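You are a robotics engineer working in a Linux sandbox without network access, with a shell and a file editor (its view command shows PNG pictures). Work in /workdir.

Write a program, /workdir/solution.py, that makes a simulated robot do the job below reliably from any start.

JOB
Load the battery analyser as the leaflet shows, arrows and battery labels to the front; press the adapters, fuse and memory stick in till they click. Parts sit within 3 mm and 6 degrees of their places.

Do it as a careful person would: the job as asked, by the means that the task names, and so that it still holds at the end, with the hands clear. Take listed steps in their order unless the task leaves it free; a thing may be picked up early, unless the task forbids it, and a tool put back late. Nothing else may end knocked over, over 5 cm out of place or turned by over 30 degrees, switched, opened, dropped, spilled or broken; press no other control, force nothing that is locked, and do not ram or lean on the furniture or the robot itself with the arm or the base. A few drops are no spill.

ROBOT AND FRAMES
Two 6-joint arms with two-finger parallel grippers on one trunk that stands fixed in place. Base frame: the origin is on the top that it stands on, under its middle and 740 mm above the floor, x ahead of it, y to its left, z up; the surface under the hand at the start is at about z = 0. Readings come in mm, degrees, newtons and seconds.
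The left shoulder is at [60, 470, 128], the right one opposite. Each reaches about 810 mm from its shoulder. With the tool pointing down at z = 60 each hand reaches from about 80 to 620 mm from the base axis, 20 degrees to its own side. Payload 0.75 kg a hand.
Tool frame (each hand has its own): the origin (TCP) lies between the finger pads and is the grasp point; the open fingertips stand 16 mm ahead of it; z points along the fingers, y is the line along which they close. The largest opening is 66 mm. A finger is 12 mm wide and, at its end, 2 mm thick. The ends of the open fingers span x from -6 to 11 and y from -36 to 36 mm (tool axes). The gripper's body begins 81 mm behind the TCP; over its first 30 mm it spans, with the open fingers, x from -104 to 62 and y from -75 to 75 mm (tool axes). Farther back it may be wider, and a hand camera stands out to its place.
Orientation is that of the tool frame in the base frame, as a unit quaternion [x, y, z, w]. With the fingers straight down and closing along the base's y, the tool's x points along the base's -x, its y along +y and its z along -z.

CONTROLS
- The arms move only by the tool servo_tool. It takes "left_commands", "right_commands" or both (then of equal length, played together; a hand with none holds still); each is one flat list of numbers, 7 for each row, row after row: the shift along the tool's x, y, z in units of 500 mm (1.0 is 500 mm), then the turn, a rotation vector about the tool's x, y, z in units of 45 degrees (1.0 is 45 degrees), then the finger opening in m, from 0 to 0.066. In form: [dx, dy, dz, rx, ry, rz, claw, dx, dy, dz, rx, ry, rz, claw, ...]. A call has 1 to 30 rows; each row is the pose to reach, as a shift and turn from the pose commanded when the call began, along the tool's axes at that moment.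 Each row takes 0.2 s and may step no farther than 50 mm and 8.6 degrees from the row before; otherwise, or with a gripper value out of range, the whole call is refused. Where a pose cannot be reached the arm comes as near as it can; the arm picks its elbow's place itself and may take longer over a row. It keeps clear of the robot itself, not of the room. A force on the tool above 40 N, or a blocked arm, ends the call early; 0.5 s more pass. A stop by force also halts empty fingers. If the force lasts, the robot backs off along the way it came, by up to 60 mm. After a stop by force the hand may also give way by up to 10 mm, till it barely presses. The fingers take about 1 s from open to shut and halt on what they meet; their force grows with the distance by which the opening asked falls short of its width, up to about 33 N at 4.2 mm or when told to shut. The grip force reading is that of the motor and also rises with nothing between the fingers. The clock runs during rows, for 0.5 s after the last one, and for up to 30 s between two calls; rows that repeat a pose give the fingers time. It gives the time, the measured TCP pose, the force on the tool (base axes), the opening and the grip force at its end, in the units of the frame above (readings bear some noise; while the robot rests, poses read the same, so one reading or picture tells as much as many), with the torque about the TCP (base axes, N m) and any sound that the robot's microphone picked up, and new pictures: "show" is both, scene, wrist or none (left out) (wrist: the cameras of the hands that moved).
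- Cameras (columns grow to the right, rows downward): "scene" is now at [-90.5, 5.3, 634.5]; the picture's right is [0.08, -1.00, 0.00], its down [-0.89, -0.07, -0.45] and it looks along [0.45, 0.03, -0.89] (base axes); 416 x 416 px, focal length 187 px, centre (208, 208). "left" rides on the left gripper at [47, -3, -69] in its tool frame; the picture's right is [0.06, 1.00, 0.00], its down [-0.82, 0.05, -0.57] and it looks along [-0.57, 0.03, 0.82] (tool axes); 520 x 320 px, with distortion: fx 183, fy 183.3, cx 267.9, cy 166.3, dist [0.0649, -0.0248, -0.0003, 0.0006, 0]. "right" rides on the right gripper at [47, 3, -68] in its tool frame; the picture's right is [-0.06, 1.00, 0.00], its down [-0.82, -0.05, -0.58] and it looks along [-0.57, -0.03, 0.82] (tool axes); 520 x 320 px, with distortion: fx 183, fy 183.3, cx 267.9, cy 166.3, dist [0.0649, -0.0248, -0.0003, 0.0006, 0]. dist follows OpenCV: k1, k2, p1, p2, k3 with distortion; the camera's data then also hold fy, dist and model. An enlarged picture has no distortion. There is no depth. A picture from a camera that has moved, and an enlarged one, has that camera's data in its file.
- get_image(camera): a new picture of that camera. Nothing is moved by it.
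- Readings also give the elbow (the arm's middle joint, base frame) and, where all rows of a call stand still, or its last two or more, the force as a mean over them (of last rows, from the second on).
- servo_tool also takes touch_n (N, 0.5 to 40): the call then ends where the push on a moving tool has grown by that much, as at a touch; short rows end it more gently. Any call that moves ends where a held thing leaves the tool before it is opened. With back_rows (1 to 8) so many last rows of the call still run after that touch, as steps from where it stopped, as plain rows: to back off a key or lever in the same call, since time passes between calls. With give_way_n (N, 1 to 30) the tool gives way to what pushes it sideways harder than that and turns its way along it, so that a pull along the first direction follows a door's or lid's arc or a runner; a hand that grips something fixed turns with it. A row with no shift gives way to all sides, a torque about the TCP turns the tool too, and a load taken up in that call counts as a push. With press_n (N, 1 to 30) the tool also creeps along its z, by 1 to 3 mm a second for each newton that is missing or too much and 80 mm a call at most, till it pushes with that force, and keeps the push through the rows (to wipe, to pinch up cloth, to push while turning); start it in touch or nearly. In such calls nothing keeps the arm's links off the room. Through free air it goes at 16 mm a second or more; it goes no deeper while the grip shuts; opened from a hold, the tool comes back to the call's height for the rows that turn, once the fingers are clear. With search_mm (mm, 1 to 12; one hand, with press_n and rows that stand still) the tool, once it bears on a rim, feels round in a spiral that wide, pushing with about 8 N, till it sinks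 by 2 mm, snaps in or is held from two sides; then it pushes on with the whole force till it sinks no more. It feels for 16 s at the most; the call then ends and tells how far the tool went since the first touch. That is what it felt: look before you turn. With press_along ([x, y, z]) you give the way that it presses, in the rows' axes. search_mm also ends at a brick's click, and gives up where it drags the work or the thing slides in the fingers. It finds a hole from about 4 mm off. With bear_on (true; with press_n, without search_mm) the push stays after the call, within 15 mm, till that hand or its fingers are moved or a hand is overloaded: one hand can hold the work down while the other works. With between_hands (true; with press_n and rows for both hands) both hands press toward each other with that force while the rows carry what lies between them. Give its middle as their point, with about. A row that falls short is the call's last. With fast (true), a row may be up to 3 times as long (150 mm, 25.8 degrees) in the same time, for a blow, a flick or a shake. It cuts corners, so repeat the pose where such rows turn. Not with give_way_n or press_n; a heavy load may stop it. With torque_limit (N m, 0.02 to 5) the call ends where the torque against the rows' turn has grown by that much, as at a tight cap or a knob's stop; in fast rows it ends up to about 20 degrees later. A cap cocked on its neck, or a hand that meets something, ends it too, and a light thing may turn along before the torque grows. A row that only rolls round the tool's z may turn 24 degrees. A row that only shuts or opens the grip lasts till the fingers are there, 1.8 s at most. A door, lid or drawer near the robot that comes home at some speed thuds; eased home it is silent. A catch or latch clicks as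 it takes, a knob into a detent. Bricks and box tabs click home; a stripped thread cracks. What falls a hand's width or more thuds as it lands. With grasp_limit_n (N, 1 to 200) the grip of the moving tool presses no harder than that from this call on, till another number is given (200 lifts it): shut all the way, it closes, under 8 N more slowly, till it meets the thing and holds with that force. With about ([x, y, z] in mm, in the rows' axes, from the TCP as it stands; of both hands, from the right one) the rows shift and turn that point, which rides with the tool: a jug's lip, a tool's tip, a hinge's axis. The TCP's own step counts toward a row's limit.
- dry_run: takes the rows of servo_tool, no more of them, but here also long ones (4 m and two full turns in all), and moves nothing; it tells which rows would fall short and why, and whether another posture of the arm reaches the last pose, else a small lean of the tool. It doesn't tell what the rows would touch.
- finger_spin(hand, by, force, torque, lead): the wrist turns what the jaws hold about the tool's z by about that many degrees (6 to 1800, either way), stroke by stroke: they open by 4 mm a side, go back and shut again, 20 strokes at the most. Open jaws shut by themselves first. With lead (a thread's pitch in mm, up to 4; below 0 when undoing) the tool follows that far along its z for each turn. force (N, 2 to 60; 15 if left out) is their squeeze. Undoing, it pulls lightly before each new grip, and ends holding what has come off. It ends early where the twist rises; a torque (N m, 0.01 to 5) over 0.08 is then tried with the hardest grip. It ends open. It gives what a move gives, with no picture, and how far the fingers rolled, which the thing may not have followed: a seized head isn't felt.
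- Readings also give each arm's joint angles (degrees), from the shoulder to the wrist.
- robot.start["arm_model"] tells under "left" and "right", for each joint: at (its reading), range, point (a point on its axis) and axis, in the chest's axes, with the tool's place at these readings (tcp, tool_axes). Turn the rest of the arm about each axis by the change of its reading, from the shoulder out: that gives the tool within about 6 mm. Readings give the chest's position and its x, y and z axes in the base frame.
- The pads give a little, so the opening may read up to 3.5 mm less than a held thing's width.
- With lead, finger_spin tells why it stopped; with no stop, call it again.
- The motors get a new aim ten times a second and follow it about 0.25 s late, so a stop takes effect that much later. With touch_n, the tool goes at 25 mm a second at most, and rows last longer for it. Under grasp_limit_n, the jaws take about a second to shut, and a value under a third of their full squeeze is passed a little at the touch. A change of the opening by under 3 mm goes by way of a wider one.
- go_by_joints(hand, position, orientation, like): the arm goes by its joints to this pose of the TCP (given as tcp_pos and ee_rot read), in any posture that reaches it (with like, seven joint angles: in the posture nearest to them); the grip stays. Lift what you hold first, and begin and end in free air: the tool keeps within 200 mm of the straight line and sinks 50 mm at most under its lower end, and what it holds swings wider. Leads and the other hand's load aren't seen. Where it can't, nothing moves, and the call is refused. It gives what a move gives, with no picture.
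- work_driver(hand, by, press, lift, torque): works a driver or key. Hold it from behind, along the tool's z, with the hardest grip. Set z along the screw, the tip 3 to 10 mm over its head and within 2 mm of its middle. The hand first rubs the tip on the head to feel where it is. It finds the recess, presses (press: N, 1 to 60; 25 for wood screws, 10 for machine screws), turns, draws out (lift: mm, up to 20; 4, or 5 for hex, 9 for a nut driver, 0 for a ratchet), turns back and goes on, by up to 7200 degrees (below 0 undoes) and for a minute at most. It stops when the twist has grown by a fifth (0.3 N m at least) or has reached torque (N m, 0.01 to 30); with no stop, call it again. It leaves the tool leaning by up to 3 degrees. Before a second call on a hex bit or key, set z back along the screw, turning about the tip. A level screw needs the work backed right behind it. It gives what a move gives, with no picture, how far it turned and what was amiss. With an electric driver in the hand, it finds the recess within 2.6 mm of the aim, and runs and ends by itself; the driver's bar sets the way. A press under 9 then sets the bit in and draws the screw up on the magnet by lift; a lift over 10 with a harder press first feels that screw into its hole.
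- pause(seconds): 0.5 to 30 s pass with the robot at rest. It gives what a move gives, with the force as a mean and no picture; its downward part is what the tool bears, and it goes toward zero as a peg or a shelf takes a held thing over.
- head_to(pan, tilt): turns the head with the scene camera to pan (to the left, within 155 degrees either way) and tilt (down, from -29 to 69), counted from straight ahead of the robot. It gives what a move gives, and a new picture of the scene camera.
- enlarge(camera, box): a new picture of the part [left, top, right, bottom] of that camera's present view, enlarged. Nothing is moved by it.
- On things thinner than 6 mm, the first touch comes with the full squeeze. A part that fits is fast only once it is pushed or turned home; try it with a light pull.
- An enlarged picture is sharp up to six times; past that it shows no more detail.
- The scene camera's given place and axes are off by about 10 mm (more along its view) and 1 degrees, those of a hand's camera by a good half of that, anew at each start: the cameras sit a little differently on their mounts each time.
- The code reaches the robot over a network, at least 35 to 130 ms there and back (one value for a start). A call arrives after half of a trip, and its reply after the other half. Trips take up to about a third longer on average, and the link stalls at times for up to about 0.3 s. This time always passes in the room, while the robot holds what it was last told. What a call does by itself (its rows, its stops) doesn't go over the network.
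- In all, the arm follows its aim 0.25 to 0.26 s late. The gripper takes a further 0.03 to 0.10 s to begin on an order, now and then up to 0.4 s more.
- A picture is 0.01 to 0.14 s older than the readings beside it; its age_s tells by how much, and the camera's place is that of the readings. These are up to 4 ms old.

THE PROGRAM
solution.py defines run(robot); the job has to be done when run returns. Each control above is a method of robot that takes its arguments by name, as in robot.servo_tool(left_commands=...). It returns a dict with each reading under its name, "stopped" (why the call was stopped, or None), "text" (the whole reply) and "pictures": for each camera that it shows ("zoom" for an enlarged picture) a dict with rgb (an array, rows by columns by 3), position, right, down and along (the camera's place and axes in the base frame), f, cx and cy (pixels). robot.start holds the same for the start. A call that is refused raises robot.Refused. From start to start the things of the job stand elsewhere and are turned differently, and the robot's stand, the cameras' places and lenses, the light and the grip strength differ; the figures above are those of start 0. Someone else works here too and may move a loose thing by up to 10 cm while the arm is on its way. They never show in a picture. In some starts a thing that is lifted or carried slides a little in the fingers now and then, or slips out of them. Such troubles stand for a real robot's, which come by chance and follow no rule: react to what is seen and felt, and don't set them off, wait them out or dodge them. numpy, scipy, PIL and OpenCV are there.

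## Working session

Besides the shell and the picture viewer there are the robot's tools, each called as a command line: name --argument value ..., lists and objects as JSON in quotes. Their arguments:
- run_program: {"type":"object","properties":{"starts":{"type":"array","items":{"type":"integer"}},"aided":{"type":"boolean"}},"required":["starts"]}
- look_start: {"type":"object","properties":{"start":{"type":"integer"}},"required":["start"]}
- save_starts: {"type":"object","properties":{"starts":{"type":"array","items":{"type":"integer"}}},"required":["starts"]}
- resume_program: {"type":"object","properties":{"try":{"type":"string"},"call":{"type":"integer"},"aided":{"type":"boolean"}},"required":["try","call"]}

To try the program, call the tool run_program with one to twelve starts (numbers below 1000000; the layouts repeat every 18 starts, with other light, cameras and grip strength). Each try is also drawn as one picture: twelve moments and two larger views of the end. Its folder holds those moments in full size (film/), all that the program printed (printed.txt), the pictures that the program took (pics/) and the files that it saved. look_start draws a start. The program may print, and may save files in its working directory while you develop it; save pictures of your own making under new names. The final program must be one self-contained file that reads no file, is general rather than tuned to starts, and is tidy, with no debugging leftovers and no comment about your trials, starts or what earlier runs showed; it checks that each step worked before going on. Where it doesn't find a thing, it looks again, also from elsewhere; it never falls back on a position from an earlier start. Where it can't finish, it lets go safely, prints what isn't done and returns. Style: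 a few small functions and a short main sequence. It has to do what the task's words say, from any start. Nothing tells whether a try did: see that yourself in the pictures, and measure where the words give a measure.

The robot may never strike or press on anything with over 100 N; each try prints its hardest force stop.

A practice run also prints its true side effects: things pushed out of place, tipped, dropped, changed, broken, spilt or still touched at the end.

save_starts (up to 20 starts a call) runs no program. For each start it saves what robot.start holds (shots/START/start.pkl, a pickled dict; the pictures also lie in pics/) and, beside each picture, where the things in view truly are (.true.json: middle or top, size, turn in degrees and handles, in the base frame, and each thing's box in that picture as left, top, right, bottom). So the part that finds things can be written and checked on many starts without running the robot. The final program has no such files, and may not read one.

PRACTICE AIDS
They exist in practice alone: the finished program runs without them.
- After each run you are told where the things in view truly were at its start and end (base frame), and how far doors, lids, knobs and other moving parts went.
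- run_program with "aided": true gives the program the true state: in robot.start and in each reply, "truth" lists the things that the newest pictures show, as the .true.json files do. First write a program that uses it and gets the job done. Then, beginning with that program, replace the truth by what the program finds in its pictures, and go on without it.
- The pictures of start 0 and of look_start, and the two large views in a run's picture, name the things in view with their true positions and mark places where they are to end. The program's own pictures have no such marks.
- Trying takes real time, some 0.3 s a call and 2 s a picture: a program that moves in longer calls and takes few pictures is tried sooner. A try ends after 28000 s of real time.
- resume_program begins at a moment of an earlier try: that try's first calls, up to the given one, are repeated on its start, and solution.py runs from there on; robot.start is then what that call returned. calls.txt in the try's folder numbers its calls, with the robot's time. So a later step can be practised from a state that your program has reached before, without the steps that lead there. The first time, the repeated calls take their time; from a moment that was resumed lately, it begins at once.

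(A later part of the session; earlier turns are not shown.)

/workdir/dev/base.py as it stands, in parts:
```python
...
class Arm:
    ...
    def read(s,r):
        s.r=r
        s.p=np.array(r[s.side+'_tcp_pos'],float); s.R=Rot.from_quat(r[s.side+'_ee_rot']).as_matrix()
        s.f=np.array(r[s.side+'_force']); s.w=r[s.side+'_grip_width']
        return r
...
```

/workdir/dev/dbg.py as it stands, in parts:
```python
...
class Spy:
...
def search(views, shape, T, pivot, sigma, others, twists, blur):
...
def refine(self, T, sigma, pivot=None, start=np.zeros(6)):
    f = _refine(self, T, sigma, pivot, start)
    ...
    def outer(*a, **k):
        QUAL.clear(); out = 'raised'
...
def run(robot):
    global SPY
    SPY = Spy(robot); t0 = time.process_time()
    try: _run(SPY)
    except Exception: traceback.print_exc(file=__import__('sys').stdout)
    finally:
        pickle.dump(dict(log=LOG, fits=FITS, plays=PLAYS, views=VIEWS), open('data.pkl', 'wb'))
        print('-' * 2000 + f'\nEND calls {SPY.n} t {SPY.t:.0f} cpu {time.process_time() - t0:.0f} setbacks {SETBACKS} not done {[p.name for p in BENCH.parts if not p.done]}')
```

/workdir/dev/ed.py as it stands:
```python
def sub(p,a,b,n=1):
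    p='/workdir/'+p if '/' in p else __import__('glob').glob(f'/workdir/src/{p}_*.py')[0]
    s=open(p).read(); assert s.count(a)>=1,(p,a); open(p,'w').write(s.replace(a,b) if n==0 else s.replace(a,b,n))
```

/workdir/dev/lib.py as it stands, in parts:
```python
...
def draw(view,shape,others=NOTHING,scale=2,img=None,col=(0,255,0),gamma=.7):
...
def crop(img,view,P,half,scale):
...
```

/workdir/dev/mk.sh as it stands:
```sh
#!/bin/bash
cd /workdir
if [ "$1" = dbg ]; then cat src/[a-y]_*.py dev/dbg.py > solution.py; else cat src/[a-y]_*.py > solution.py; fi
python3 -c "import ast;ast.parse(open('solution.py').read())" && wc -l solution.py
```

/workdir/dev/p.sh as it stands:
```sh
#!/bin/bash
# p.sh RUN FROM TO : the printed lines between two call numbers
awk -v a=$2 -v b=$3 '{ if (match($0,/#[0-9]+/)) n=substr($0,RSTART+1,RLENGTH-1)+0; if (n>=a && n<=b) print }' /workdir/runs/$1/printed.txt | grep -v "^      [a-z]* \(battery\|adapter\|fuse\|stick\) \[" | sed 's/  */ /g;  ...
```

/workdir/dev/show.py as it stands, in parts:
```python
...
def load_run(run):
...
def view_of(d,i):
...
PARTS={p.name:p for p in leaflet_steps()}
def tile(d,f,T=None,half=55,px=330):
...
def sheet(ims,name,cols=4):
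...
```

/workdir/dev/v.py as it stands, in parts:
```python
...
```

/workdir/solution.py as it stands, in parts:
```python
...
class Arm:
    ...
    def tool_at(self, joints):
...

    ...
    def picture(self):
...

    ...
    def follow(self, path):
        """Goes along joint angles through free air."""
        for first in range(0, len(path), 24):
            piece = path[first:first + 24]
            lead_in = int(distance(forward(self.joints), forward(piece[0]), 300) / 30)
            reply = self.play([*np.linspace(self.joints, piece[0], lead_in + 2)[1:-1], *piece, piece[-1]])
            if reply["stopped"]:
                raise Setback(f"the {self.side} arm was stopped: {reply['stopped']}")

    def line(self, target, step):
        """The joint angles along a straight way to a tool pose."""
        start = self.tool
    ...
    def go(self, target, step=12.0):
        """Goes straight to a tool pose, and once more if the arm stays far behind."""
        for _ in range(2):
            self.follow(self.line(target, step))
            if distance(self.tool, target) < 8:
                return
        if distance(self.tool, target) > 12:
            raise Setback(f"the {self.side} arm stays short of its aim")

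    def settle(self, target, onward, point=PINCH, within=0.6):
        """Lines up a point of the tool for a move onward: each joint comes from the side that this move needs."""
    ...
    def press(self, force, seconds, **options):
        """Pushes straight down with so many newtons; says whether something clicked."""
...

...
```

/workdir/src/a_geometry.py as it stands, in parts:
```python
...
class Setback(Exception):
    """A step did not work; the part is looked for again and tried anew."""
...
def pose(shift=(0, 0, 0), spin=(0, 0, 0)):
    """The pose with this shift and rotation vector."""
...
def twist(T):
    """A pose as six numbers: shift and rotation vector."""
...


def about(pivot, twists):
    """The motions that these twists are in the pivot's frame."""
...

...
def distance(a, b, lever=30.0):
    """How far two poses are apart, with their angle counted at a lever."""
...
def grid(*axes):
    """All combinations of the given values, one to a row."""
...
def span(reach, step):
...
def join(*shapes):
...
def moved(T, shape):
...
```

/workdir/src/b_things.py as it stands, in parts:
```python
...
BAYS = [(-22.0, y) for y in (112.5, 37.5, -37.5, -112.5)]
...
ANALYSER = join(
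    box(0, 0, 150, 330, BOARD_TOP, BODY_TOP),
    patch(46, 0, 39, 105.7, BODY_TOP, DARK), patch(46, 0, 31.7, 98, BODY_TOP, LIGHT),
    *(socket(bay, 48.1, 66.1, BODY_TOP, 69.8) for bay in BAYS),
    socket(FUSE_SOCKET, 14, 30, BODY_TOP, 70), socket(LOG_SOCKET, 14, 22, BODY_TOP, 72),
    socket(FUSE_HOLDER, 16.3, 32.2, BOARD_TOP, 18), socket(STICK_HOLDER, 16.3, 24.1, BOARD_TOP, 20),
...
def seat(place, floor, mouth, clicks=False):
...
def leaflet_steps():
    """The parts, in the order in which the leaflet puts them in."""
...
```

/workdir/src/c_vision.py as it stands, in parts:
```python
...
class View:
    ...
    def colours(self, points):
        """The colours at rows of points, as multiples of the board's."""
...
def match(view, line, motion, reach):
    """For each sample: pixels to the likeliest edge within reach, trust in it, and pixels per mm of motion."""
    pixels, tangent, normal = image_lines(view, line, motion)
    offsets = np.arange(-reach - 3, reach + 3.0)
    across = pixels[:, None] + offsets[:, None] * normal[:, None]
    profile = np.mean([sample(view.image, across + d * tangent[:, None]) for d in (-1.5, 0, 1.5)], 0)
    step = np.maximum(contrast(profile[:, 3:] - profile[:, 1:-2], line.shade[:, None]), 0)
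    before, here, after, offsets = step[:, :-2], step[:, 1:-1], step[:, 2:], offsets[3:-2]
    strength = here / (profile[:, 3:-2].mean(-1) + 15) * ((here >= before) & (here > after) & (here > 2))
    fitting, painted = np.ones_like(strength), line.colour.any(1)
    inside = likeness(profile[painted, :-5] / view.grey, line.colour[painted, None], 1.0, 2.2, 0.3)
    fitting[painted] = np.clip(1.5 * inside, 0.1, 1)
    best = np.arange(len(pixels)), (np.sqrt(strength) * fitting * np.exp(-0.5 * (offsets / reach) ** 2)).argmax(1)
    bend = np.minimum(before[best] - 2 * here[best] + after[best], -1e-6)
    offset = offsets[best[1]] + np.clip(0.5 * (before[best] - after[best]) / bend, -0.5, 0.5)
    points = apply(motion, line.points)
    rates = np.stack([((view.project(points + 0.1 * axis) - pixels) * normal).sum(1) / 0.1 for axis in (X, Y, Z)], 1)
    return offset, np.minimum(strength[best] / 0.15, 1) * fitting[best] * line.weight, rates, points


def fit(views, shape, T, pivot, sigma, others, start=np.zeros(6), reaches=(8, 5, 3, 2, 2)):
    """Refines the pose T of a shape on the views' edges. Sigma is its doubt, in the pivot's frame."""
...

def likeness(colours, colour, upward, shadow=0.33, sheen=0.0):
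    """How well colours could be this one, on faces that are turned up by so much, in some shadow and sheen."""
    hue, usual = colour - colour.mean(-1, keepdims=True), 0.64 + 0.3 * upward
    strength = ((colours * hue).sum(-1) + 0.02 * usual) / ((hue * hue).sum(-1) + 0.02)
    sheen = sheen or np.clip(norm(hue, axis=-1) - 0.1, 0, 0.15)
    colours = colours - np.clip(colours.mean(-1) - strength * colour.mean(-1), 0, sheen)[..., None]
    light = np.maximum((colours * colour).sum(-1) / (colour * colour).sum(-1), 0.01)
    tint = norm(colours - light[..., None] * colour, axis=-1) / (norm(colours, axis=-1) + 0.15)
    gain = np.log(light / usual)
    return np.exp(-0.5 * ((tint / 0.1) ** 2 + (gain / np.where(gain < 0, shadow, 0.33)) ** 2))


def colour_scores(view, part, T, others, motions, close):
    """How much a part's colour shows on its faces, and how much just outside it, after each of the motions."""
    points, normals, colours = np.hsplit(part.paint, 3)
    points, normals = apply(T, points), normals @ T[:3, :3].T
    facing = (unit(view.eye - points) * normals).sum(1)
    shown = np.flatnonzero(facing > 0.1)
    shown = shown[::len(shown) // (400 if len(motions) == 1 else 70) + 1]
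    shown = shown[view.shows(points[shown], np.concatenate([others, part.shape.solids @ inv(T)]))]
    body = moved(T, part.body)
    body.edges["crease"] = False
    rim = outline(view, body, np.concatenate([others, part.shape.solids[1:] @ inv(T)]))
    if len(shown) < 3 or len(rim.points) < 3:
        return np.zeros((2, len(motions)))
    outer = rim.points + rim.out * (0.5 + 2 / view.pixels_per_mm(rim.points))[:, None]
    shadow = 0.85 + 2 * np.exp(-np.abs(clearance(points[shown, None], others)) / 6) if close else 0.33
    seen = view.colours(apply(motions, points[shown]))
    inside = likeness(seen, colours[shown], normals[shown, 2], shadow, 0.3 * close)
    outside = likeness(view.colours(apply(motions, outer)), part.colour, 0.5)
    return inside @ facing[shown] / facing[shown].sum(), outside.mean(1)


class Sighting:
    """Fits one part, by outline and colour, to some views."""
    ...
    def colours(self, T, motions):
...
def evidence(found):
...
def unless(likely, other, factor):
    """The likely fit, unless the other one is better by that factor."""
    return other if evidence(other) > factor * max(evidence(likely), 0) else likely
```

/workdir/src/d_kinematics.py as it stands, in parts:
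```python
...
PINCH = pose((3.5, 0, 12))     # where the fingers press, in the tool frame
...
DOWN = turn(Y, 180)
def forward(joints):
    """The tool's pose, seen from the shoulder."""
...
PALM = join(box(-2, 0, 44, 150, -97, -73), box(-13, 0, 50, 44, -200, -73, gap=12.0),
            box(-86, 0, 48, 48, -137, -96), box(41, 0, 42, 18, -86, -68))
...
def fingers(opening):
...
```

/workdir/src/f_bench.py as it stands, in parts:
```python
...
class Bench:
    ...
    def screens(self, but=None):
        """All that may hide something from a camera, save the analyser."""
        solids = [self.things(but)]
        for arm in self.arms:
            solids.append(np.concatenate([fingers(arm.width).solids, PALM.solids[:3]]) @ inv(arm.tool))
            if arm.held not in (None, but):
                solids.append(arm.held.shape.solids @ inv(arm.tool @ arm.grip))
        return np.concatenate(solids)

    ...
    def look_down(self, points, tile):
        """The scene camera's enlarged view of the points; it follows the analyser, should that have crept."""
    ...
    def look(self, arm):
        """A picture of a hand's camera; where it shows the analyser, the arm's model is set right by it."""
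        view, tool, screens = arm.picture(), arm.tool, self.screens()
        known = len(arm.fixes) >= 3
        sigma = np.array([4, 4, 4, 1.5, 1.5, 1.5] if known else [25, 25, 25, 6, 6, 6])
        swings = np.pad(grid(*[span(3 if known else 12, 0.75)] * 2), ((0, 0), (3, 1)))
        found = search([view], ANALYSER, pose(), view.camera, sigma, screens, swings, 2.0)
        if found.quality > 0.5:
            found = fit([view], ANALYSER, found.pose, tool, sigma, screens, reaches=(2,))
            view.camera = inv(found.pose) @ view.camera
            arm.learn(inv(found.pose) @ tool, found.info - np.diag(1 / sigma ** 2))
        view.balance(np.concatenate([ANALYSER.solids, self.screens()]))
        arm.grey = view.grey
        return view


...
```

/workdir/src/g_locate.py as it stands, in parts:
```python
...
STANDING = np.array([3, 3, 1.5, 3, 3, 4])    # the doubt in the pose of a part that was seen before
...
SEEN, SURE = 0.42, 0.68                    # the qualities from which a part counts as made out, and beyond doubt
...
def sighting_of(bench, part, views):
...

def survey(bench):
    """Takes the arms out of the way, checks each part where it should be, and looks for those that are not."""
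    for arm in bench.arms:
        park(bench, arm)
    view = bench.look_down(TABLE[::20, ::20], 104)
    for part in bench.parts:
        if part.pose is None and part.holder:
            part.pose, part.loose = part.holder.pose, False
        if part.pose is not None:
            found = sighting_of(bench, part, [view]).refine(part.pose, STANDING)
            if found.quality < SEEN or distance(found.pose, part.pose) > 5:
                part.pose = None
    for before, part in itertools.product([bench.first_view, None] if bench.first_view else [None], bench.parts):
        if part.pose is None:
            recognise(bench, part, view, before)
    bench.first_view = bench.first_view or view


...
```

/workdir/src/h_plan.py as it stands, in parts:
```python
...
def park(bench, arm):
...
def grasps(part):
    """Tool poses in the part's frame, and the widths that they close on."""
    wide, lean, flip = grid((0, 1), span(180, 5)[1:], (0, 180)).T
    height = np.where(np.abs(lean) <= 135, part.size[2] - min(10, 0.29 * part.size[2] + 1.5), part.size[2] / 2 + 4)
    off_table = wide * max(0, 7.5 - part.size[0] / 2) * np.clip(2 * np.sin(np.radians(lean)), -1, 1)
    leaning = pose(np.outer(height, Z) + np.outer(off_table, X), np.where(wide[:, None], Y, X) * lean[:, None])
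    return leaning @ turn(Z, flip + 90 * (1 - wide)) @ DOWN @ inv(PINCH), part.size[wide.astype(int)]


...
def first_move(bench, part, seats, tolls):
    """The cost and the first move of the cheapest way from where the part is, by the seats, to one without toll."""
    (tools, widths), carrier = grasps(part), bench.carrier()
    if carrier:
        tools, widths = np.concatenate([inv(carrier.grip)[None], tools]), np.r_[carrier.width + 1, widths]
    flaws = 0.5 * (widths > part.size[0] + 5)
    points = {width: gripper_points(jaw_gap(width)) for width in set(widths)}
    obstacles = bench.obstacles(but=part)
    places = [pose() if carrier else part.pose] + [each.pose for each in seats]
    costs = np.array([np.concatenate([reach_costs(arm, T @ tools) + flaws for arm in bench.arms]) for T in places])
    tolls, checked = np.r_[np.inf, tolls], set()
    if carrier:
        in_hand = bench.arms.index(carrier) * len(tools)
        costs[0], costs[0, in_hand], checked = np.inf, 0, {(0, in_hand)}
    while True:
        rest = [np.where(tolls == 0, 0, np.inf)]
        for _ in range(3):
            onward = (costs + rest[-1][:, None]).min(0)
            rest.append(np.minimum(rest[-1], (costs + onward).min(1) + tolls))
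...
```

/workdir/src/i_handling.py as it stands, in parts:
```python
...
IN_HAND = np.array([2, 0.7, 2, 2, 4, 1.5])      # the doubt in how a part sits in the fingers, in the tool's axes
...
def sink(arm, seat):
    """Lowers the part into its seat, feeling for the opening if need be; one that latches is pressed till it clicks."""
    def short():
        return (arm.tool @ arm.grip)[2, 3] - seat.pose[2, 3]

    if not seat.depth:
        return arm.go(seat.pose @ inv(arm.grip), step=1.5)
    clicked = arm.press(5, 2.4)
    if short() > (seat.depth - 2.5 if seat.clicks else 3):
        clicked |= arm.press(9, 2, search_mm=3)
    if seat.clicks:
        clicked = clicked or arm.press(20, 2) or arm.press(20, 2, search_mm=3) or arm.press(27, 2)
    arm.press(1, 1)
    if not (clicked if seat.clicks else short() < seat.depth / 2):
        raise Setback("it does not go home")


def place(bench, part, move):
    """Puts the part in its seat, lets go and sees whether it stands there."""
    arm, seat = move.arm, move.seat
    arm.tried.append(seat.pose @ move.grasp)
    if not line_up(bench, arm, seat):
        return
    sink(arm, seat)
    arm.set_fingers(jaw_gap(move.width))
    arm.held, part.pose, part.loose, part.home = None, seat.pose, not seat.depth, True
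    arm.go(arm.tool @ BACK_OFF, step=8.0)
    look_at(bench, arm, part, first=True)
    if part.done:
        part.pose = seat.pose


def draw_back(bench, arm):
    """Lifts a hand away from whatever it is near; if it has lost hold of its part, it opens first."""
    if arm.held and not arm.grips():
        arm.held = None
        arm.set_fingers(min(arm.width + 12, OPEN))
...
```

```bash
cd /workdir && cat > dev/t20.py <<'E'
exec(open('/workdir/dev/show.py').read().split("if __name__")[0])
d=load_run(sys.argv[1]); ims=[]
for n in map(int,sys.argv[2:]):
    f=[f for f in d['fits'] if f['n']==n][0]; p=PARTS[f['part']]; v=view_of(d,f['views'][0]); T=f['truth'][0]@inv(p.middle)
    im=draw(v,moved(T,p.shape),f['others'],scale=1.3); im=draw(v,ANALYSER,f['others'],scale=1.3,img=im,col=(0,255,255))
    for nm,P in (('true',T),('guess',f['guesses'][0]),('fit',f['pose'])):
        a=Sighting(p,[v],f['others']).refine(P,np.array([4,4,4,1.5,1.5,1.5])); print(n,nm,twist(P@p.middle),'->',twist(a.pose@p.middle),round(a.quality,2))
    print(v.eye,v.focal,v.size); ims.append(im)
sheet(ims,'/workdir/view/a.png',2)
E
python3 dev/t20.py 017_start17 196 208 269 289
```

```text
196 true [-21. 112. 130.   0.   0.   0.] -> [-21.63 110.07 129.91  -0.22  -0.18  -0.13] 0.72
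196 guess [-21.42 112.15 129.59  -0.41   0.13  -0.02] -> [-21.6  110.28 129.32  -0.66  -0.13  -0.14] 0.72
196 fit [-21.5  110.6  127.9   -1.96   0.03  -0.27] -> [-21.46 110.94 127.32  -2.21   0.08  -0.24] 0.81
[-26.39  41.92 209.06] [374.2 374.2] [520 321]
208 true [-22. 116. 123.   0.   0.   0.] -> [-21.93 112.62 122.89  -0.28   0.35   0.06] 0.59
208 guess [-22.   111.6  120.14   0.52   0.21  -0.2 ] -> [-22.   111.66 120.08   0.47   0.19  -0.21] 0.76
208 fit [-21.99 111.66 120.09   0.47   0.2   -0.22] -> [-22.   111.67 120.08   0.47   0.19  -0.21] 0.76
[-26.63  38.91 198.46] [375.1 375.1] [520 321]
269 true [-23. -34. 134.   0.   0.   0.] -> [-23.92 -33.29 131.21   0.11  -1.47  -0.52] 0.45
269 guess [-24.56 -35.36 132.07  -0.06  -0.49   0.41] -> [-24.73 -34.65 132.08   0.07  -1.27  -0.2 ] 0.54
269 fit [-24.66 -34.73 132.24   0.12  -1.18   0.02] -> [-24.27 -33.33 131.29   0.1   -1.72   0.4 ] 0.49
[-30.21 -80.97 230.06] [373.8 373.8] [520 321]
289 true [-20. -40. 125.   0.   0.  -1.] -> [-21.75 -37.99 123.99   0.41  -0.23  -1.57] 0.43
289 guess [-22.1  -37.72 119.42   0.01  -0.1   -0.07] -> [-22.15 -37.65 119.21  -0.01   0.02   0.08] 0.55
289 fit [-22.1  -37.63 119.27   0.12  -0.15  -0.14] -> [-22.08 -37.37 118.95   0.34  -0.11   0.11] 0.57
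[-26.08 -79.67 221.87] [373.3 373.3] [520 321]
```

View /workdir/view/a.png

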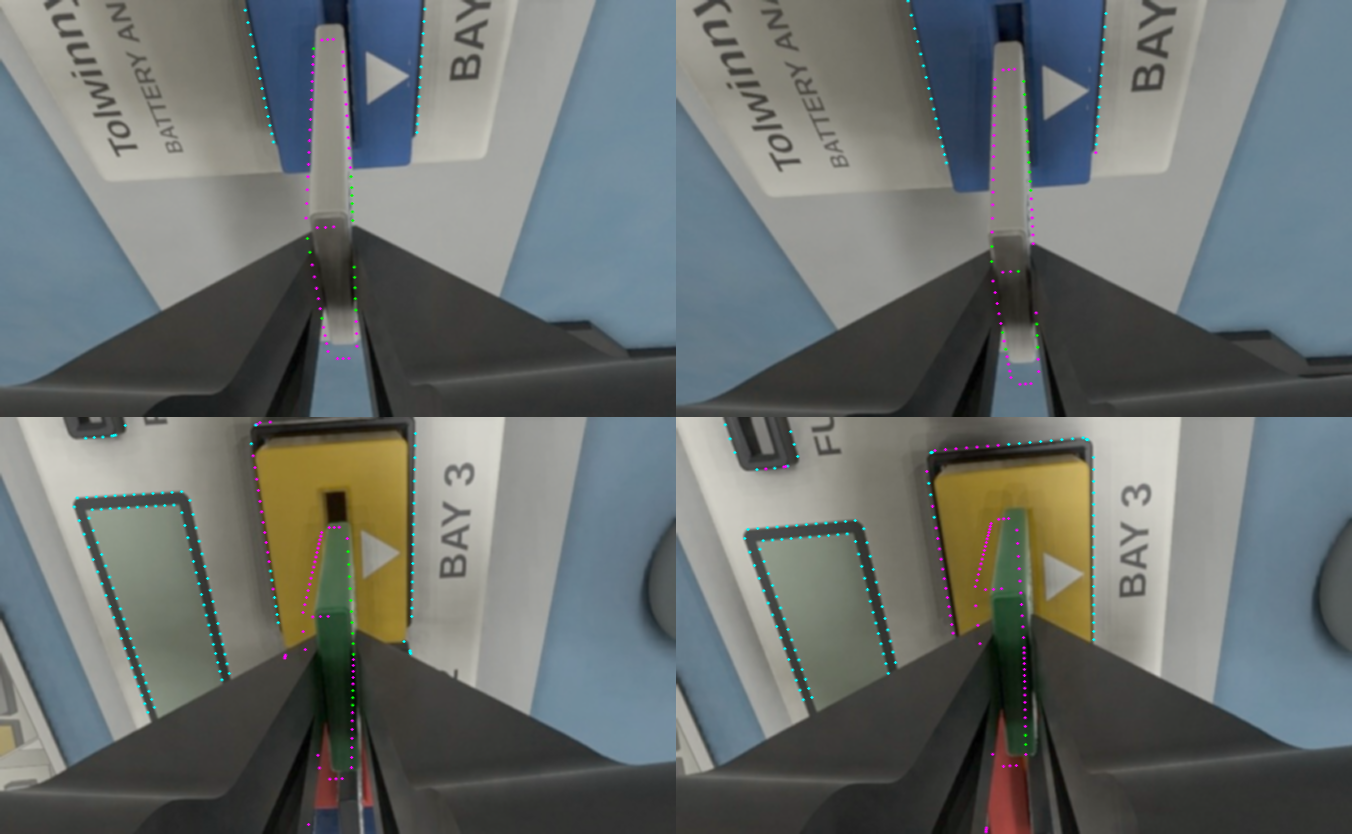

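```bash
cd /workdir && cat > /tmp/a.py <<'E'
exec(open('/workdir/dev/show.py').read().split("if __name__")[0])
import re
d=load_run('017_start2')
r=[]
for n,(c,kw,rep) in enumerate(d['log'][:143],1):
    if c=='dry_run':
        m=re.search(r'row ([\d, row]+) \(row (\d+): ([^;]*); short by ([\d.]+) mm and ([\d.]+)',rep['text']); r.append((float(m[4]),m[2],m[5],m[3]) if m else (0,rep['text'][:60]))
print(len(r),sorted(r,key=lambda x:x[0])[:12])
d=load_run('017_start0')
for n,side,j0,sense,path,o,j1,st in d['plays']:
    if 136<=n<=139 or 198<=n<=200:
        e=(forward(j1)-forward(path[-1]))[:3,3]; print(n,len(path),'goal',path[-1].round(1),'err',(j1-path[-1]).round(1),e.round(1),'r',norm(forward(path[-1])[:2,3]).round(), forward(path[-1])[2,3].round()+128)
for n,(c,kw,rep) in enumerate(d['log'],1):
    if c=='dry_run' and 117<n<168: print(n,rep['text'][:130])
    if n in(138,139,199,200): print(n,[l for l in rep['text'].split('\n') if not l.startswith(('left_','right_','truth','chest','head','time'))])
E
python3 /tmp/a.py; python3 dev/v.py 017_start17:387 017_start17:387:5 017_start17:379:1 017_start17:341:1
```

```text
104 [(0, 'every row is in reach'), (0, 'every row is in reach'), (4.0, '8', '2.0', "the arm would meet the robot's body"), (4.0, '8', '2.0', "the arm would meet the robot's body"), (6.0, '8', '1.0', "the arm would meet the robot's body"), (6.0, '8', '3.0', "the arm would meet the robot's body"), (6.0, '8', '3.0', "the arm would meet the robot's body"), (6.0, '8', '1.0', "the arm would meet the robot's body"), (6.0, '8', '3.0', "the arm would meet the robot's body"), (6.0, '8', '3.0', "the arm would meet the robot's body"), (7.0, '8', '1.0', "the arm would meet the robot's body"), (7.0, '8', '1.0', "the arm would meet the robot's body")]
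136 3 goal [-19.  -23.5 150.6 -17.5  57.6 -44. ] err [ 0.3  0.2 -0.1 -0.  -0.   0.3] [ 0.8  0.6 -0.4] r 170.0 53.0
137 5 goal [-19.  -23.5 150.6 -17.5  57.6 -44. ] err [-0.1  0.5  0.  -0.3 -0.2  0.4] [-0.2 -1.  -1.4] r 170.0 53.0
138 5 goal [-20.6 -20.5 152.4 -18.9  52.7 -43.4] err [ 1.8 -2.2 -1.8  0.9  4.6  0.1] [ 1.9  4.  14.2] r 171.0 37.0
139 5 goal [-20.6 -20.5 152.4 -18.9  52.7 -43.4] err [ 1.8 -2.2 -1.8  0.9  4.7  0.2] [ 1.8  4.2 14.2] r 171.0 37.0
198 3 goal [-67.1  44.3  48.2   7.6  85.5 -67.9] err [ 0.  -0.2  0.5 -0.1 -0.5 -0. ] [-0.2 -0.2 -0.6] r 560.0 90.0
199 7 goal [-67.5  43.3  41.5   7.5  92.9 -67.6] err [ 0.2  1.4 -1.1  0.1  0.4 -0. ] [ 2.7 -0.7 -7.5] r 556.0 135.0
200 3 goal [-67.5  43.3  41.5   7.5  92.9 -67.6] err [-0.1  0.9  0.6 -0.3 -0.5 -0. ] [ -1.8  -0.6 -11.9] r 556.0 135.0
118 left hand would fall short: row 9 (row 9: the arm would meet the robot's body; short by 17.0 mm and 0.0 degrees; no clear posture 
119 left hand would fall short: row 9 (row 9: the arm would meet the robot's body; short by 16.0 mm and 0.0 degrees; no clear posture 
120 left hand would fall short: row 9 (row 9: the arm would meet the robot's body; short by 14.0 mm and 0.0 degrees; no clear posture 
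121 left hand would fall short: row 9 (row 9: the arm would meet the robot's body; short by 5.0 mm and 0.0 degrees; no clear posture r
122 left hand would fall short: row 9 (row 9: the arm would meet the robot's body; short by 5.0 mm and 0.0 degrees; no clear posture r
123 left hand would fall short: row 9 (row 9: the arm would meet the robot's body; short by 3.0 mm and 0.0 degrees; no clear posture r
124 left hand would fall short: row 9 (row 9: the arm would meet the robot's body; short by 17.0 mm and 0.0 degrees; no clear posture 
125 left hand would fall short: row 9 (row 9: the arm would meet the robot's body; short by 3.0 mm and 0.0 degrees; no clear posture r
126 left hand would fall short: row 9 (row 9: the arm would meet the robot's body; short by 14.0 mm and 0.0 degrees; no clear posture 
127 every row is in reach
138 ["left hand out of reach, approached as far as the arm can: row 1 (row 1: the arm would meet the robot's body; short by 3.0 mm and 0.0 degrees)", "left joints allow a turn about the tool's z of: [130.0, -30.0]"]
139 ["left hand out of reach, approached as far as the arm can: row 1 (row 1: the arm would meet the robot's body; short by 4.0 mm and 0.0 degrees)", "left joints allow a turn about the tool's z of: [130.0, -30.0]"]
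151 left hand would fall short: row 9 (row 9: the arm would meet the robot's body; short by 22.0 mm and 0.0 degrees; no clear posture 
152 left hand would fall short: row 9 (row 9: the arm would meet the robot's body; short by 22.0 mm and 0.0 degrees; no clear posture 
153 left hand would fall short: row 9 (row 9: the arm would meet the robot's body; short by 21.0 mm and 0.0 degrees; no clear posture 
154 left hand would fall short: row 9 (row 9: the arm would meet the robot's body; short by 23.0 mm and 0.0 degrees; no clear posture 
155 left hand would fall short: row 9 (row 9: the arm would meet the robot's body; short by 21.0 mm and 0.0 degrees; no clear posture 
156 left hand would fall short: row 9 (row 9: the arm would meet the robot's body; short by 22.0 mm and 0.0 degrees; no clear posture 
157 left hand would fall short: row 9 (row 9: the arm would meet the robot's body; short by 23.0 mm and 0.0 degrees; no clear posture 
158 left hand would fall short: row 9 (row 9: the arm would meet the robot's body; short by 20.0 mm and 0.0 degrees; no clear posture 
159 left hand would fall short: row 9 (row 9: the arm would meet the robot's body; short by 19.0 mm and 0.0 degrees; no clear posture 
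160 left hand would fall short: row 9 (row 9: the arm would meet the robot's body; short by 17.0 mm and 0.0 degrees; no clear posture 
161 left hand would fall short: row 9 (row 9: the arm would meet the robot's body; short by 14.0 mm and 0.0 degrees; no clear posture 
162 left hand would fall short: row 9 (row 9: the arm would meet the robot's body; short by 16.0 mm and 0.0 degrees; no clear posture 
163 left hand would fall short: row 9 (row 9: the arm would meet the robot's body; short by 15.0 mm and 0.0 degrees; no clear posture 
164 left hand would fall short: row 9 (row 9: the arm would meet the robot's body; short by 9.0 mm and 0.0 degrees; no clear posture r
165 left hand would fall short: row 9 (row 9: the arm would meet the robot's body; short by 23.0 mm and 0.0 degrees; no clear posture 
166 every row is in reach
167 every row is in reach
199 ["left joints allow a turn about the tool's z of: [240.0, -100.0]"]
200 ["left joints allow a turn about the tool's z of: [240.0, -100.0]"]
017_start17:387 blade fuse px/mm 2.8 edge 0.28 ext 46 col [0.25 0.07]
017_start17:387:5 blade fuse px/mm 2.7 edge 0.55 ext 41 col [0.33 0.  ]
017_start17:379:1 blade fuse px/mm 3.0 edge 0.85 ext 56 col [0.69 0.  ]
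017_start17:341:1 blade fuse px/mm 3.0 edge 0.80 ext 57 col [0.75 0.  ]
```

View /workdir/view/a.png

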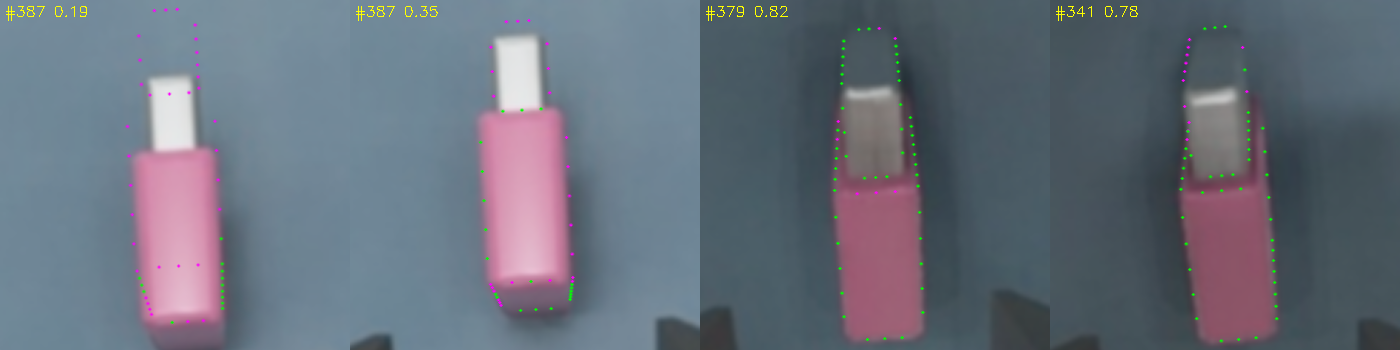

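```bash
cd /workdir && grep -n -i "stopped\|slip\|left the\|thud" runs/015_start5/printed.txt runs/015_start13/printed.txt runs/015_start8/printed.txt | grep -v "search_mm" | cut -c1-260 | head; dev/p.sh 015_start5 76 130 150 | grep -v "settle\|part at" | head -24
```

```text
runs/015_start5/printed.txt:129:   #315 right {} F [0.2, -0.1, 5.9] w 0.0 stopped in row 4 (right hand): the held thing left the tool; the commanded pose is now the measured one ['stopped in row 4 (right hand): the held thing left the tool; the commanded pose 
runs/015_start5/printed.txt:130:black battery: the right arm was stopped: stopped in row 4 (right hand): the held thing left the tool; the commanded pose is now the measured one
#78 t=124 PLAN blue adapter left w 39.8 z [-0.03, -0.03, -1.0] -> [-22. 112.5 60. 0. 0. 0. ] z [-0.0, -0.0, -1.0] q [-57. 17. 94. -2. 67. 28.]
 #85 in_hand a0.77 0.72/259 0.72/259 [-21.2 109.3 99.6 -1.1 1.1 0.3] true [-21. 108. 100. 0.] tilt 1 w 38.8
 #96 in_hand a0.79 0.71/256 [-21.6 112.1 89.6 0.3 0. -0.1] true [-22. 111. 90. 0.] tilt 1 w 38.8
 #97 left {'press_n': 5} F [0.5, 0.5, 9.8] w 38.8 None []
 #98 left {'press_n': 20} F [-2.3, 5.1, 23.9] w 38.8 None ['heard: snap']
 #99 left {'press_n': 1} F [-4.7, 8.9, 0.4] w 38.8 None []
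 #103 look_at a0.83 0.88/157 [-22. 113.1 74.7 -0.5 -0.1 -0.3] true [-22. 112. 74. 0.] tilt 0
#103 t=162 PLAN red adapter left w 58.0 z [0.01, 0.0, -1.0] -> [-22. 37.5 60. 0. 0. 0. ] z [-0.0, 0.0, -1.0] q [-62. 29. 76. -2. 74. 113.]
 #106 look_at a0.00 0.89/201 [-108.6 130.5 22.2 0.2 1.1 -2.6] true [-109. 129. 22. -3.] tilt 0
 #110 look_at a0.00 0.79/207 [-107.5 130.3 22.1 0.4 0.7 -2.6] true [-109. 129. 22. -3.] tilt 0
#116 t=185 PLAN red adapter left w 57.8 z [-0.02, 0.02, -1.0] -> [-22. 37.5 60. 0. 0. 0. ] z [-0.0, 0.0, -1.0] q [-62. 29. 76. -2. 74. 113.]
 #123 in_hand a0.71 0.68/248 0.68/248 [-22.3 35.2 98.9 -2.3 -1.6 -0.7] true [-22. 35. 103. 0.] tilt 1 w 56.8
```

```bash
cd /workdir && cat > /tmp/e.py <<'E'
exec(open('/workdir/dev/ed.py').read())
sub('c','''def likeness(colours, colour, upward, shadow=0.33, sheen=0.0):
    """How well colours could be this one, on faces that are turned up by so much, in some shadow and sheen."""''','''def likeness(colours, colour, upward, shadow=0.33, glossy=False):
    """How well colours could be this one, on faces that are turned up by so much, in some shadow or sheen."""''')
sub('c','''    sheen = sheen or np.clip(norm(hue, axis=-1) - 0.1, 0, 0.15)
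''','''    sheen = np.clip(1.5 * norm(hue, axis=-1), 0.3, 0.8) if glossy else np.clip(norm(hue, axis=-1) - 0.1, 0, 0.15)
''')
sub('c','1.0, 2.2, 0.3)','1.0, 2.2, glossy=True)')
sub('c','shadow, 0.3 * close)','shadow, glossy=close)')
sub('e','''            if reply["stopped"]:
                raise Setback(f"the {self.side} arm was stopped: {reply['stopped']}")
''','''            if reply["stopped"]:
                raise Setback(f"the {self.side} arm was stopped: {reply['stopped']}")
            if "out of reach" in reply["text"] and distance(self.tool, self.tool_at(piece[-1])) > 6:
                raise Setback(f"the {self.side} arm falls short")
''')
sub('e','''                return
        if distance(self.tool, target) > 12:
            raise Setback(f"the {self.side} arm stays short of its aim")
''','''                break
''')
sub('f','''        view, tool, screens = arm.picture(), arm.tool, self.screens()
''','''        view, tool, screens = arm.picture(), arm.tool, self.screens()
        landmarks = join(ANALYSER, *(moved(part.pose, part.shape) for part in self.parts[:len(BAYS)] if part.done))
''')
sub('f','search([view], ANALYSER, pose(), view.camera','search([view], landmarks, pose(), view.camera')
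sub('f','fit([view], ANALYSER, found.pose, tool','fit([view], landmarks, found.pose, tool')
sub('g','''def survey(bench):''','''def confirm(bench, part, view):
    """Gives the part up as lost, unless the view shows it where it is believed to be."""
    found = sighting_of(bench, part, [view]).refine(part.pose, STANDING)
    if found.quality < SEEN or distance(found.pose, part.pose) > 5:
        part.pose = None


def survey(bench):''')
sub('g','''            found = sighting_of(bench, part, [view]).refine(part.pose, STANDING)
            if found.quality < SEEN or distance(found.pose, part.pose) > 5:
                part.pose = None
''','''            confirm(bench, part, view)
''')
sub('h','''    wide, lean, flip = grid((0, 1), span(180, 5)[1:], (0, 180)).T
''','''    choices = grid((0, 1), span(180, 5)[1:], (0, 180), (0, -20, 20) if part.size[1] > 55 else (0,))
    wide, lean, flip, aside = choices[choices[:, 0] * choices[:, 3] == 0].T
''')
sub('h','pose(np.outer(height, Z) + np.outer(off_table, X), np','pose(np.c_[off_table, aside, height], np')
sub('h','''    flaws = 0.5 * (widths > part.size[0] + 5)
''','''    aside = np.abs((tools @ PINCH)[:, 1, 3])
    flaws = 0.5 * (widths > part.size[0] + 5) + aside / 30
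''')
sub('h','''    tolls, checked =''','''    costs[1:] += np.outer([each.depth > 0 for each in seats], np.tile((aside / 6) ** 2, 2))
    tolls, checked =''')
sub('i','''    if short() > (seat.depth - 2.5 if seat.clicks else 3):
        clicked |= arm.press(9, 2, search_mm=3)
    if seat.clicks:
        clicked = clicked or arm.press(20, 2) or arm.press(20, 2, search_mm=3) or arm.press(27, 2)
    arm.press(1, 1)
    if not (clicked if seat.clicks else short() < seat.depth / 2):
        raise Setback("it does not go home")
''','''    if short() > (seat.depth - 2.5 if seat.clicks else 5):
        clicked |= arm.press(9, 2, search_mm=3)
    if seat.clicks:
        home = clicked or arm.press(20, 2) or arm.press(20, 2, search_mm=3) or arm.press(27, 2)
    elif home := short() < 5:
        arm.press(18, 1.6)
    arm.press(1, 1)
    if not home:
        raise Setback("it does not go home")
''')
sub('i','''    if part.done:
        part.pose = seat.pose
''','''    if part.done:
        part.pose = seat.pose
        if not seat.clicks:
            park(bench, arm)
            confirm(bench, part, bench.look_down((seat.pose @ part.middle)[:3, 3], 104))
        if not part.done:
            raise Setback("it does not stand in its place")
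''')
E
python3 /tmp/e.py; dev/mk.sh dbg; python3 dev/v.py 017_start17:387:5; python3 dev/t7.py 2 15
cat > /tmp/a.py <<'E'
exec(open('/workdir/dev/show.py').read().split("if __name__")[0])
d=load_run('017_start17'); ps=leaflet_steps(); L=join(ANALYSER,*(moved(p.goals[0].pose,p.shape) for p in ps[:4]))
for n in (196,203,208,235,244,269,276,289,313,321):
    f=[f for f in d['fits'] if f['n']==n][0]; p=PARTS[f['part']]; v=view_of(d,f['views'][0]); tr=f['truth'][0][:3,3]
    g=fit([v],L,pose(),f['pivot'],[4,4,4,1.5,1.5,1.5],np.concatenate([f['others'],p.shape.solids@inv(f['pose'])]),reaches=(12,8,5,3,2,2))
    print(n,p.name,'%.2f'%g.quality,'old',((f['pose']@p.middle)[:3,3]-tr).round(1),'new',((inv(g.pose)@f['pose']@p.middle)[:3,3]-tr).round(1),twist(inv(g.pose))[3:].round(1))
E
python3 /tmp/a.py
```

```text
1441 solution.py
017_start17:387:5 blade fuse px/mm 2.7 edge 0.56 ext 41 col [0.47 0.  ]
2  l40:20>20c6.0[[-180.   27.   14.] 38s] l40:0>0c0.1 | l40:0>0c0.2 | l40:0>0c0.3 | l40:15>15c1.1 | r6:45>45c5.1 | r6:25>25c2.3 | r6:10>10c0.5 | r6:0>0c0.1 | r9:10>10c0.4 | r9:5>5c0.1
15  l58:15>15c1.8 | l40:10>10c1.3 | l40:0>0c0.2 | l40:15>15c0.9 | r6:20>20c1.4 | r6:0>0c0.8 | r6:0>0c0.1 | r6:0>0c0.1 | r9:0>0c0.1 | r9:0>0c0.0
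196 white battery 0.92 old [-0.5 -1.4 -2.1] new [ 0.4  0.3 -1.1] [0.5 0.7 0. ]
203 white battery 0.93 old [ 0.1 -3.6 -2.7] new [ 1.   0.5 -2. ] [0.5 0.8 0.1]
208 white battery 0.92 old [ 0.  -4.3 -2.9] new [ 0.9  0.3 -2.2] [0.1 0.9 0. ]
235 black battery 0.90 old [-2.2 -0.6 -2.6] new [-1.   0.6 -1.9] [-0.6  0.8 -0.2]
244 black battery 0.92 old [-1.5 -0.6 -2.8] new [-0.3  0.4 -1.8] [-0.6  1.  -0.1]
269 green battery 0.91 old [-1.7 -0.7 -1.8] new [-0.5 -0.5 -0.9] [-0.1  0.9 -0.1]
276 green battery 0.96 old [-1.8 -0.7 -2.7] new [-0.6 -0.3 -1.6] [-0.1  1.2 -0.1]
289 green battery 0.97 old [-2.1  2.4 -5.7] new [-0.4  2.9 -3.9] [-0.2  1.6 -0.2]
313 orange battery 0.83 old [-1.  -0.6  0.9] new [-0.4  0.5  1.2] [-0.5  0.5 -0.1]
321 orange battery 0.86 old [-1.8 -0.3  0.4] new [-0.7  0.8  1.2] [-0.7  1.  -0.2]
```

```bash
cd /workdir && cat > /tmp/a.py <<'E'
exec(open('/workdir/dev/show.py').read().split("if __name__")[0])
ps=leaflet_steps(); L=join(ANALYSER,*(moved(p.goals[0].pose,p.shape) for p in ps[:4])); rows={}
for run in ('017_start17','017_start0','015_start5','015_start13'):
  d=load_run(run); seen=set()
  for f in d['fits']:
    p=PARTS[f['part']]
    if len(f['views'])<2 or f['n'] in seen or 'adapter' in p.name: continue
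    seen.add(f['n']); vs=[view_of(d,i) for i in f['views']]; tool=f['pivot']@inv(PINCH); w=p.size[0]-1.2
    if d['log'][f['n']-1][2].get('right_grip_width',0)>15: continue
    out=[]
    for shrink in (0,6):
        oth=np.concatenate([f['others'],fingers(w-shrink).solids@inv(tool)])
        for views in (vs[:1],vs):
            s=Sighting(p,views,oth); a=s.refine(f['pose'],IN_HAND,f['pivot'])
            off=[s.refine(about(f['pivot'],np.array(t))@a.pose,IN_HAND/2,f['pivot']) for t in ([0,0,7,0,0,0],[0,0,0,0,10,0],[0,0,0,0,-10,0])]
            out+=[a.quality,a.extent,max(o.quality for o in off),norm((a.pose@p.middle)[:3,3]-f['truth'][0][:3,3])]
    rows.setdefault(p.name,[]).append(out)
for k,r in rows.items(): print(k[:6],np.median(r,0).reshape(4,4).round(2).tolist())
E
python3 /tmp/a.py
```

```text
white  [[0.78, 47.89, 0.68, 1.92], [0.7, 117.48, 0.46, 1.87], [0.85, 24.34, 0.73, 2.08], [0.76, 99.76, 0.44, 1.48]]
black  [[0.67, 83.31, 0.5, 2.34], [0.7, 163.54, 0.48, 2.56], [0.77, 56.5, 0.64, 2.37], [0.8, 138.81, 0.52, 2.56]]
green  [[0.37, 64.37, 0.45, 2.52], [0.52, 102.95, 0.39, 2.52], [0.45, 40.91, 0.54, 2.46], [0.58, 86.62, 0.44, 2.46]]
orange [[0.68, 71.42, 0.62, 2.52], [0.72, 155.71, 0.53, 1.97], [0.82, 46.84, 0.78, 2.27], [0.78, 128.88, 0.56, 2.01]]
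blade  [[0.67, 47.59, 0.55, 2.0], [0.61, 78.01, 0.51, 1.75], [0.77, 30.54, 0.63, 1.95], [0.63, 65.1, 0.51, 1.75]]
memory [[0.59, 41.54, 0.55, 1.1], [0.63, 71.82, 0.44, 1.55], [0.69, 29.57, 0.6, 1.13], [0.67, 59.86, 0.48, 1.47]]
```

```bash
cd /workdir && cat > /tmp/a.py <<'E'
exec(open('/workdir/dev/show.py').read().split("if __name__")[0])
ims=[]
for run in ('017_start17','017_start0','015_start5','015_start13'):
  d=load_run(run)
  f=[f for f in d['fits'] if len(f['views'])==2 and f['part']=='green battery'][0]; p=PARTS[f['part']]
  v=view_of(d,f['views'][0]); tool=f['pivot']@inv(PINCH); oth=np.concatenate([f['others'],fingers(-1.2).solids@inv(tool)])
  s=Sighting(p,[v],oth); a=s.refine(f['pose'],IN_HAND,f['pivot']); e=fit([v],p.shape,a.pose,a.pose,np.full(6,.01),oth,reaches=(2,))
  print(run,a.quality,e.quality,s.colours(a.pose,pose()[None])[:,0],v.grey,twist(inv(tool)@a.pose@p.middle@inv(DOWN)))
  im=crop(draw(v,moved(a.pose,p.shape),oth,scale=4),v,(a.pose@p.middle)[:3,3],32,4); im=cv2.resize(im,(700,700))[:,200:500]; ims.append(im)
sheet(ims,'/workdir/view/a.png',4)
E
python3 /tmp/a.py
```

```text
017_start17 0.6071499109002997 0.6762480085135801 [0.64 0.  ] [131.61 133.11 128.29] [ 2.44  0.03 28.41  1.2   0.14 90.89]
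017_start0 0.649692615653395 0.6977703105389124 [0.69 0.  ] [131.83 137.03 129.94] [ 3.14 -0.05 30.76  1.19  1.1  90.07]
015_start5 0.5255235521274422 0.5948709790284639 [0.57 0.  ] [145.92 140.44 129.43] [ 5.39 -0.15 23.17  4.1   3.55 91.09]
015_start13 0.32091583354650083 0.3712754517949807 [0.59 0.  ] [106.    99.2   89.75] [  0.38   0.24  25.12   8.56  -7.76 -90.02]
```

View /workdir/view/a.png

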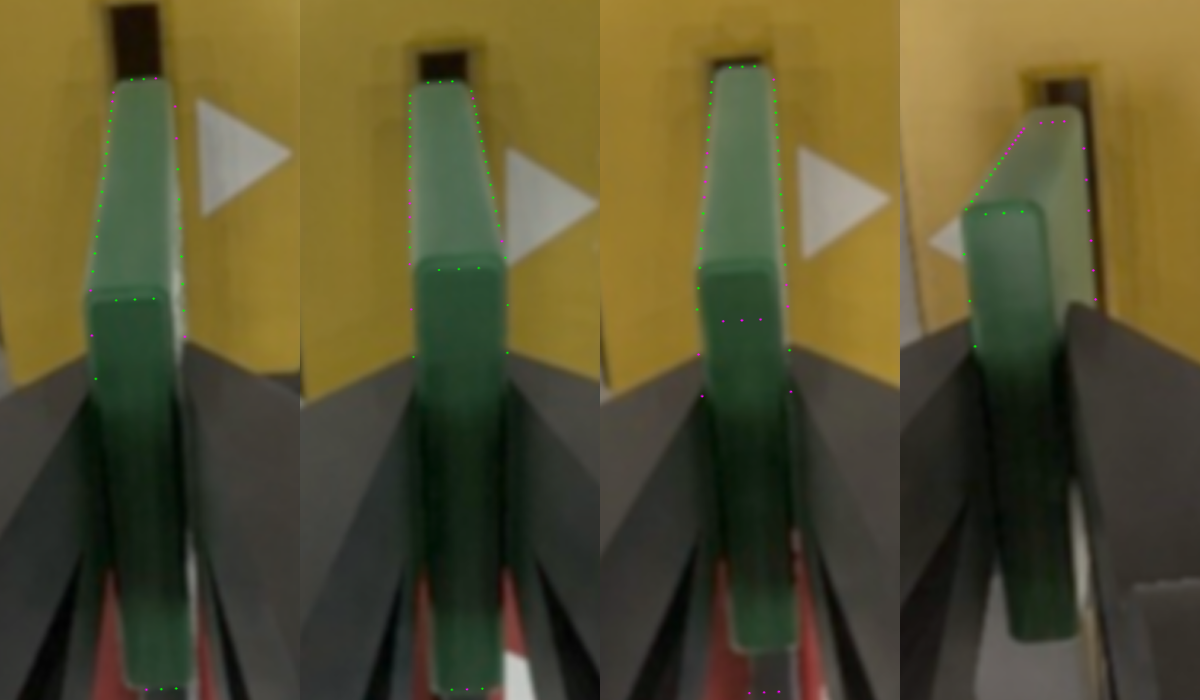

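```bash
cd /workdir && cat > /tmp/e.py <<'E'
exec(open('/workdir/dev/ed.py').read())
sub('f','''        """All that may hide something from a camera, save the analyser."""''','''        """All that may hide something from a camera, save the analyser; so does the shadow between shut fingers."""''')
sub('f','''            solids.append(np.concatenate([fingers(arm.width).solids, PALM.solids[:3]]) @ inv(arm.tool))
''','''            jaws = fingers(arm.width - 6 if arm.held else arm.width)
            solids.append(np.concatenate([jaws.solids, PALM.solids[:3]]) @ inv(arm.tool))
''')
sub('c','''    """The likely fit, unless the other one is better by that factor."""
    return other if evidence(other) > factor * max(evidence(likely), 0) else likely''','''    """The likely fit, unless the other one is clearly better, and by that factor."""
    return other if evidence(other) > factor * max(evidence(likely), 0) + 0.02 * likely.extent else likely''')
sub('dev/dbg.py',"print('-' * 2000 +","print(' ' * 2000 +")
E
python3 /tmp/e.py; dev/mk.sh dbg
```

```text
1442 solution.py
```

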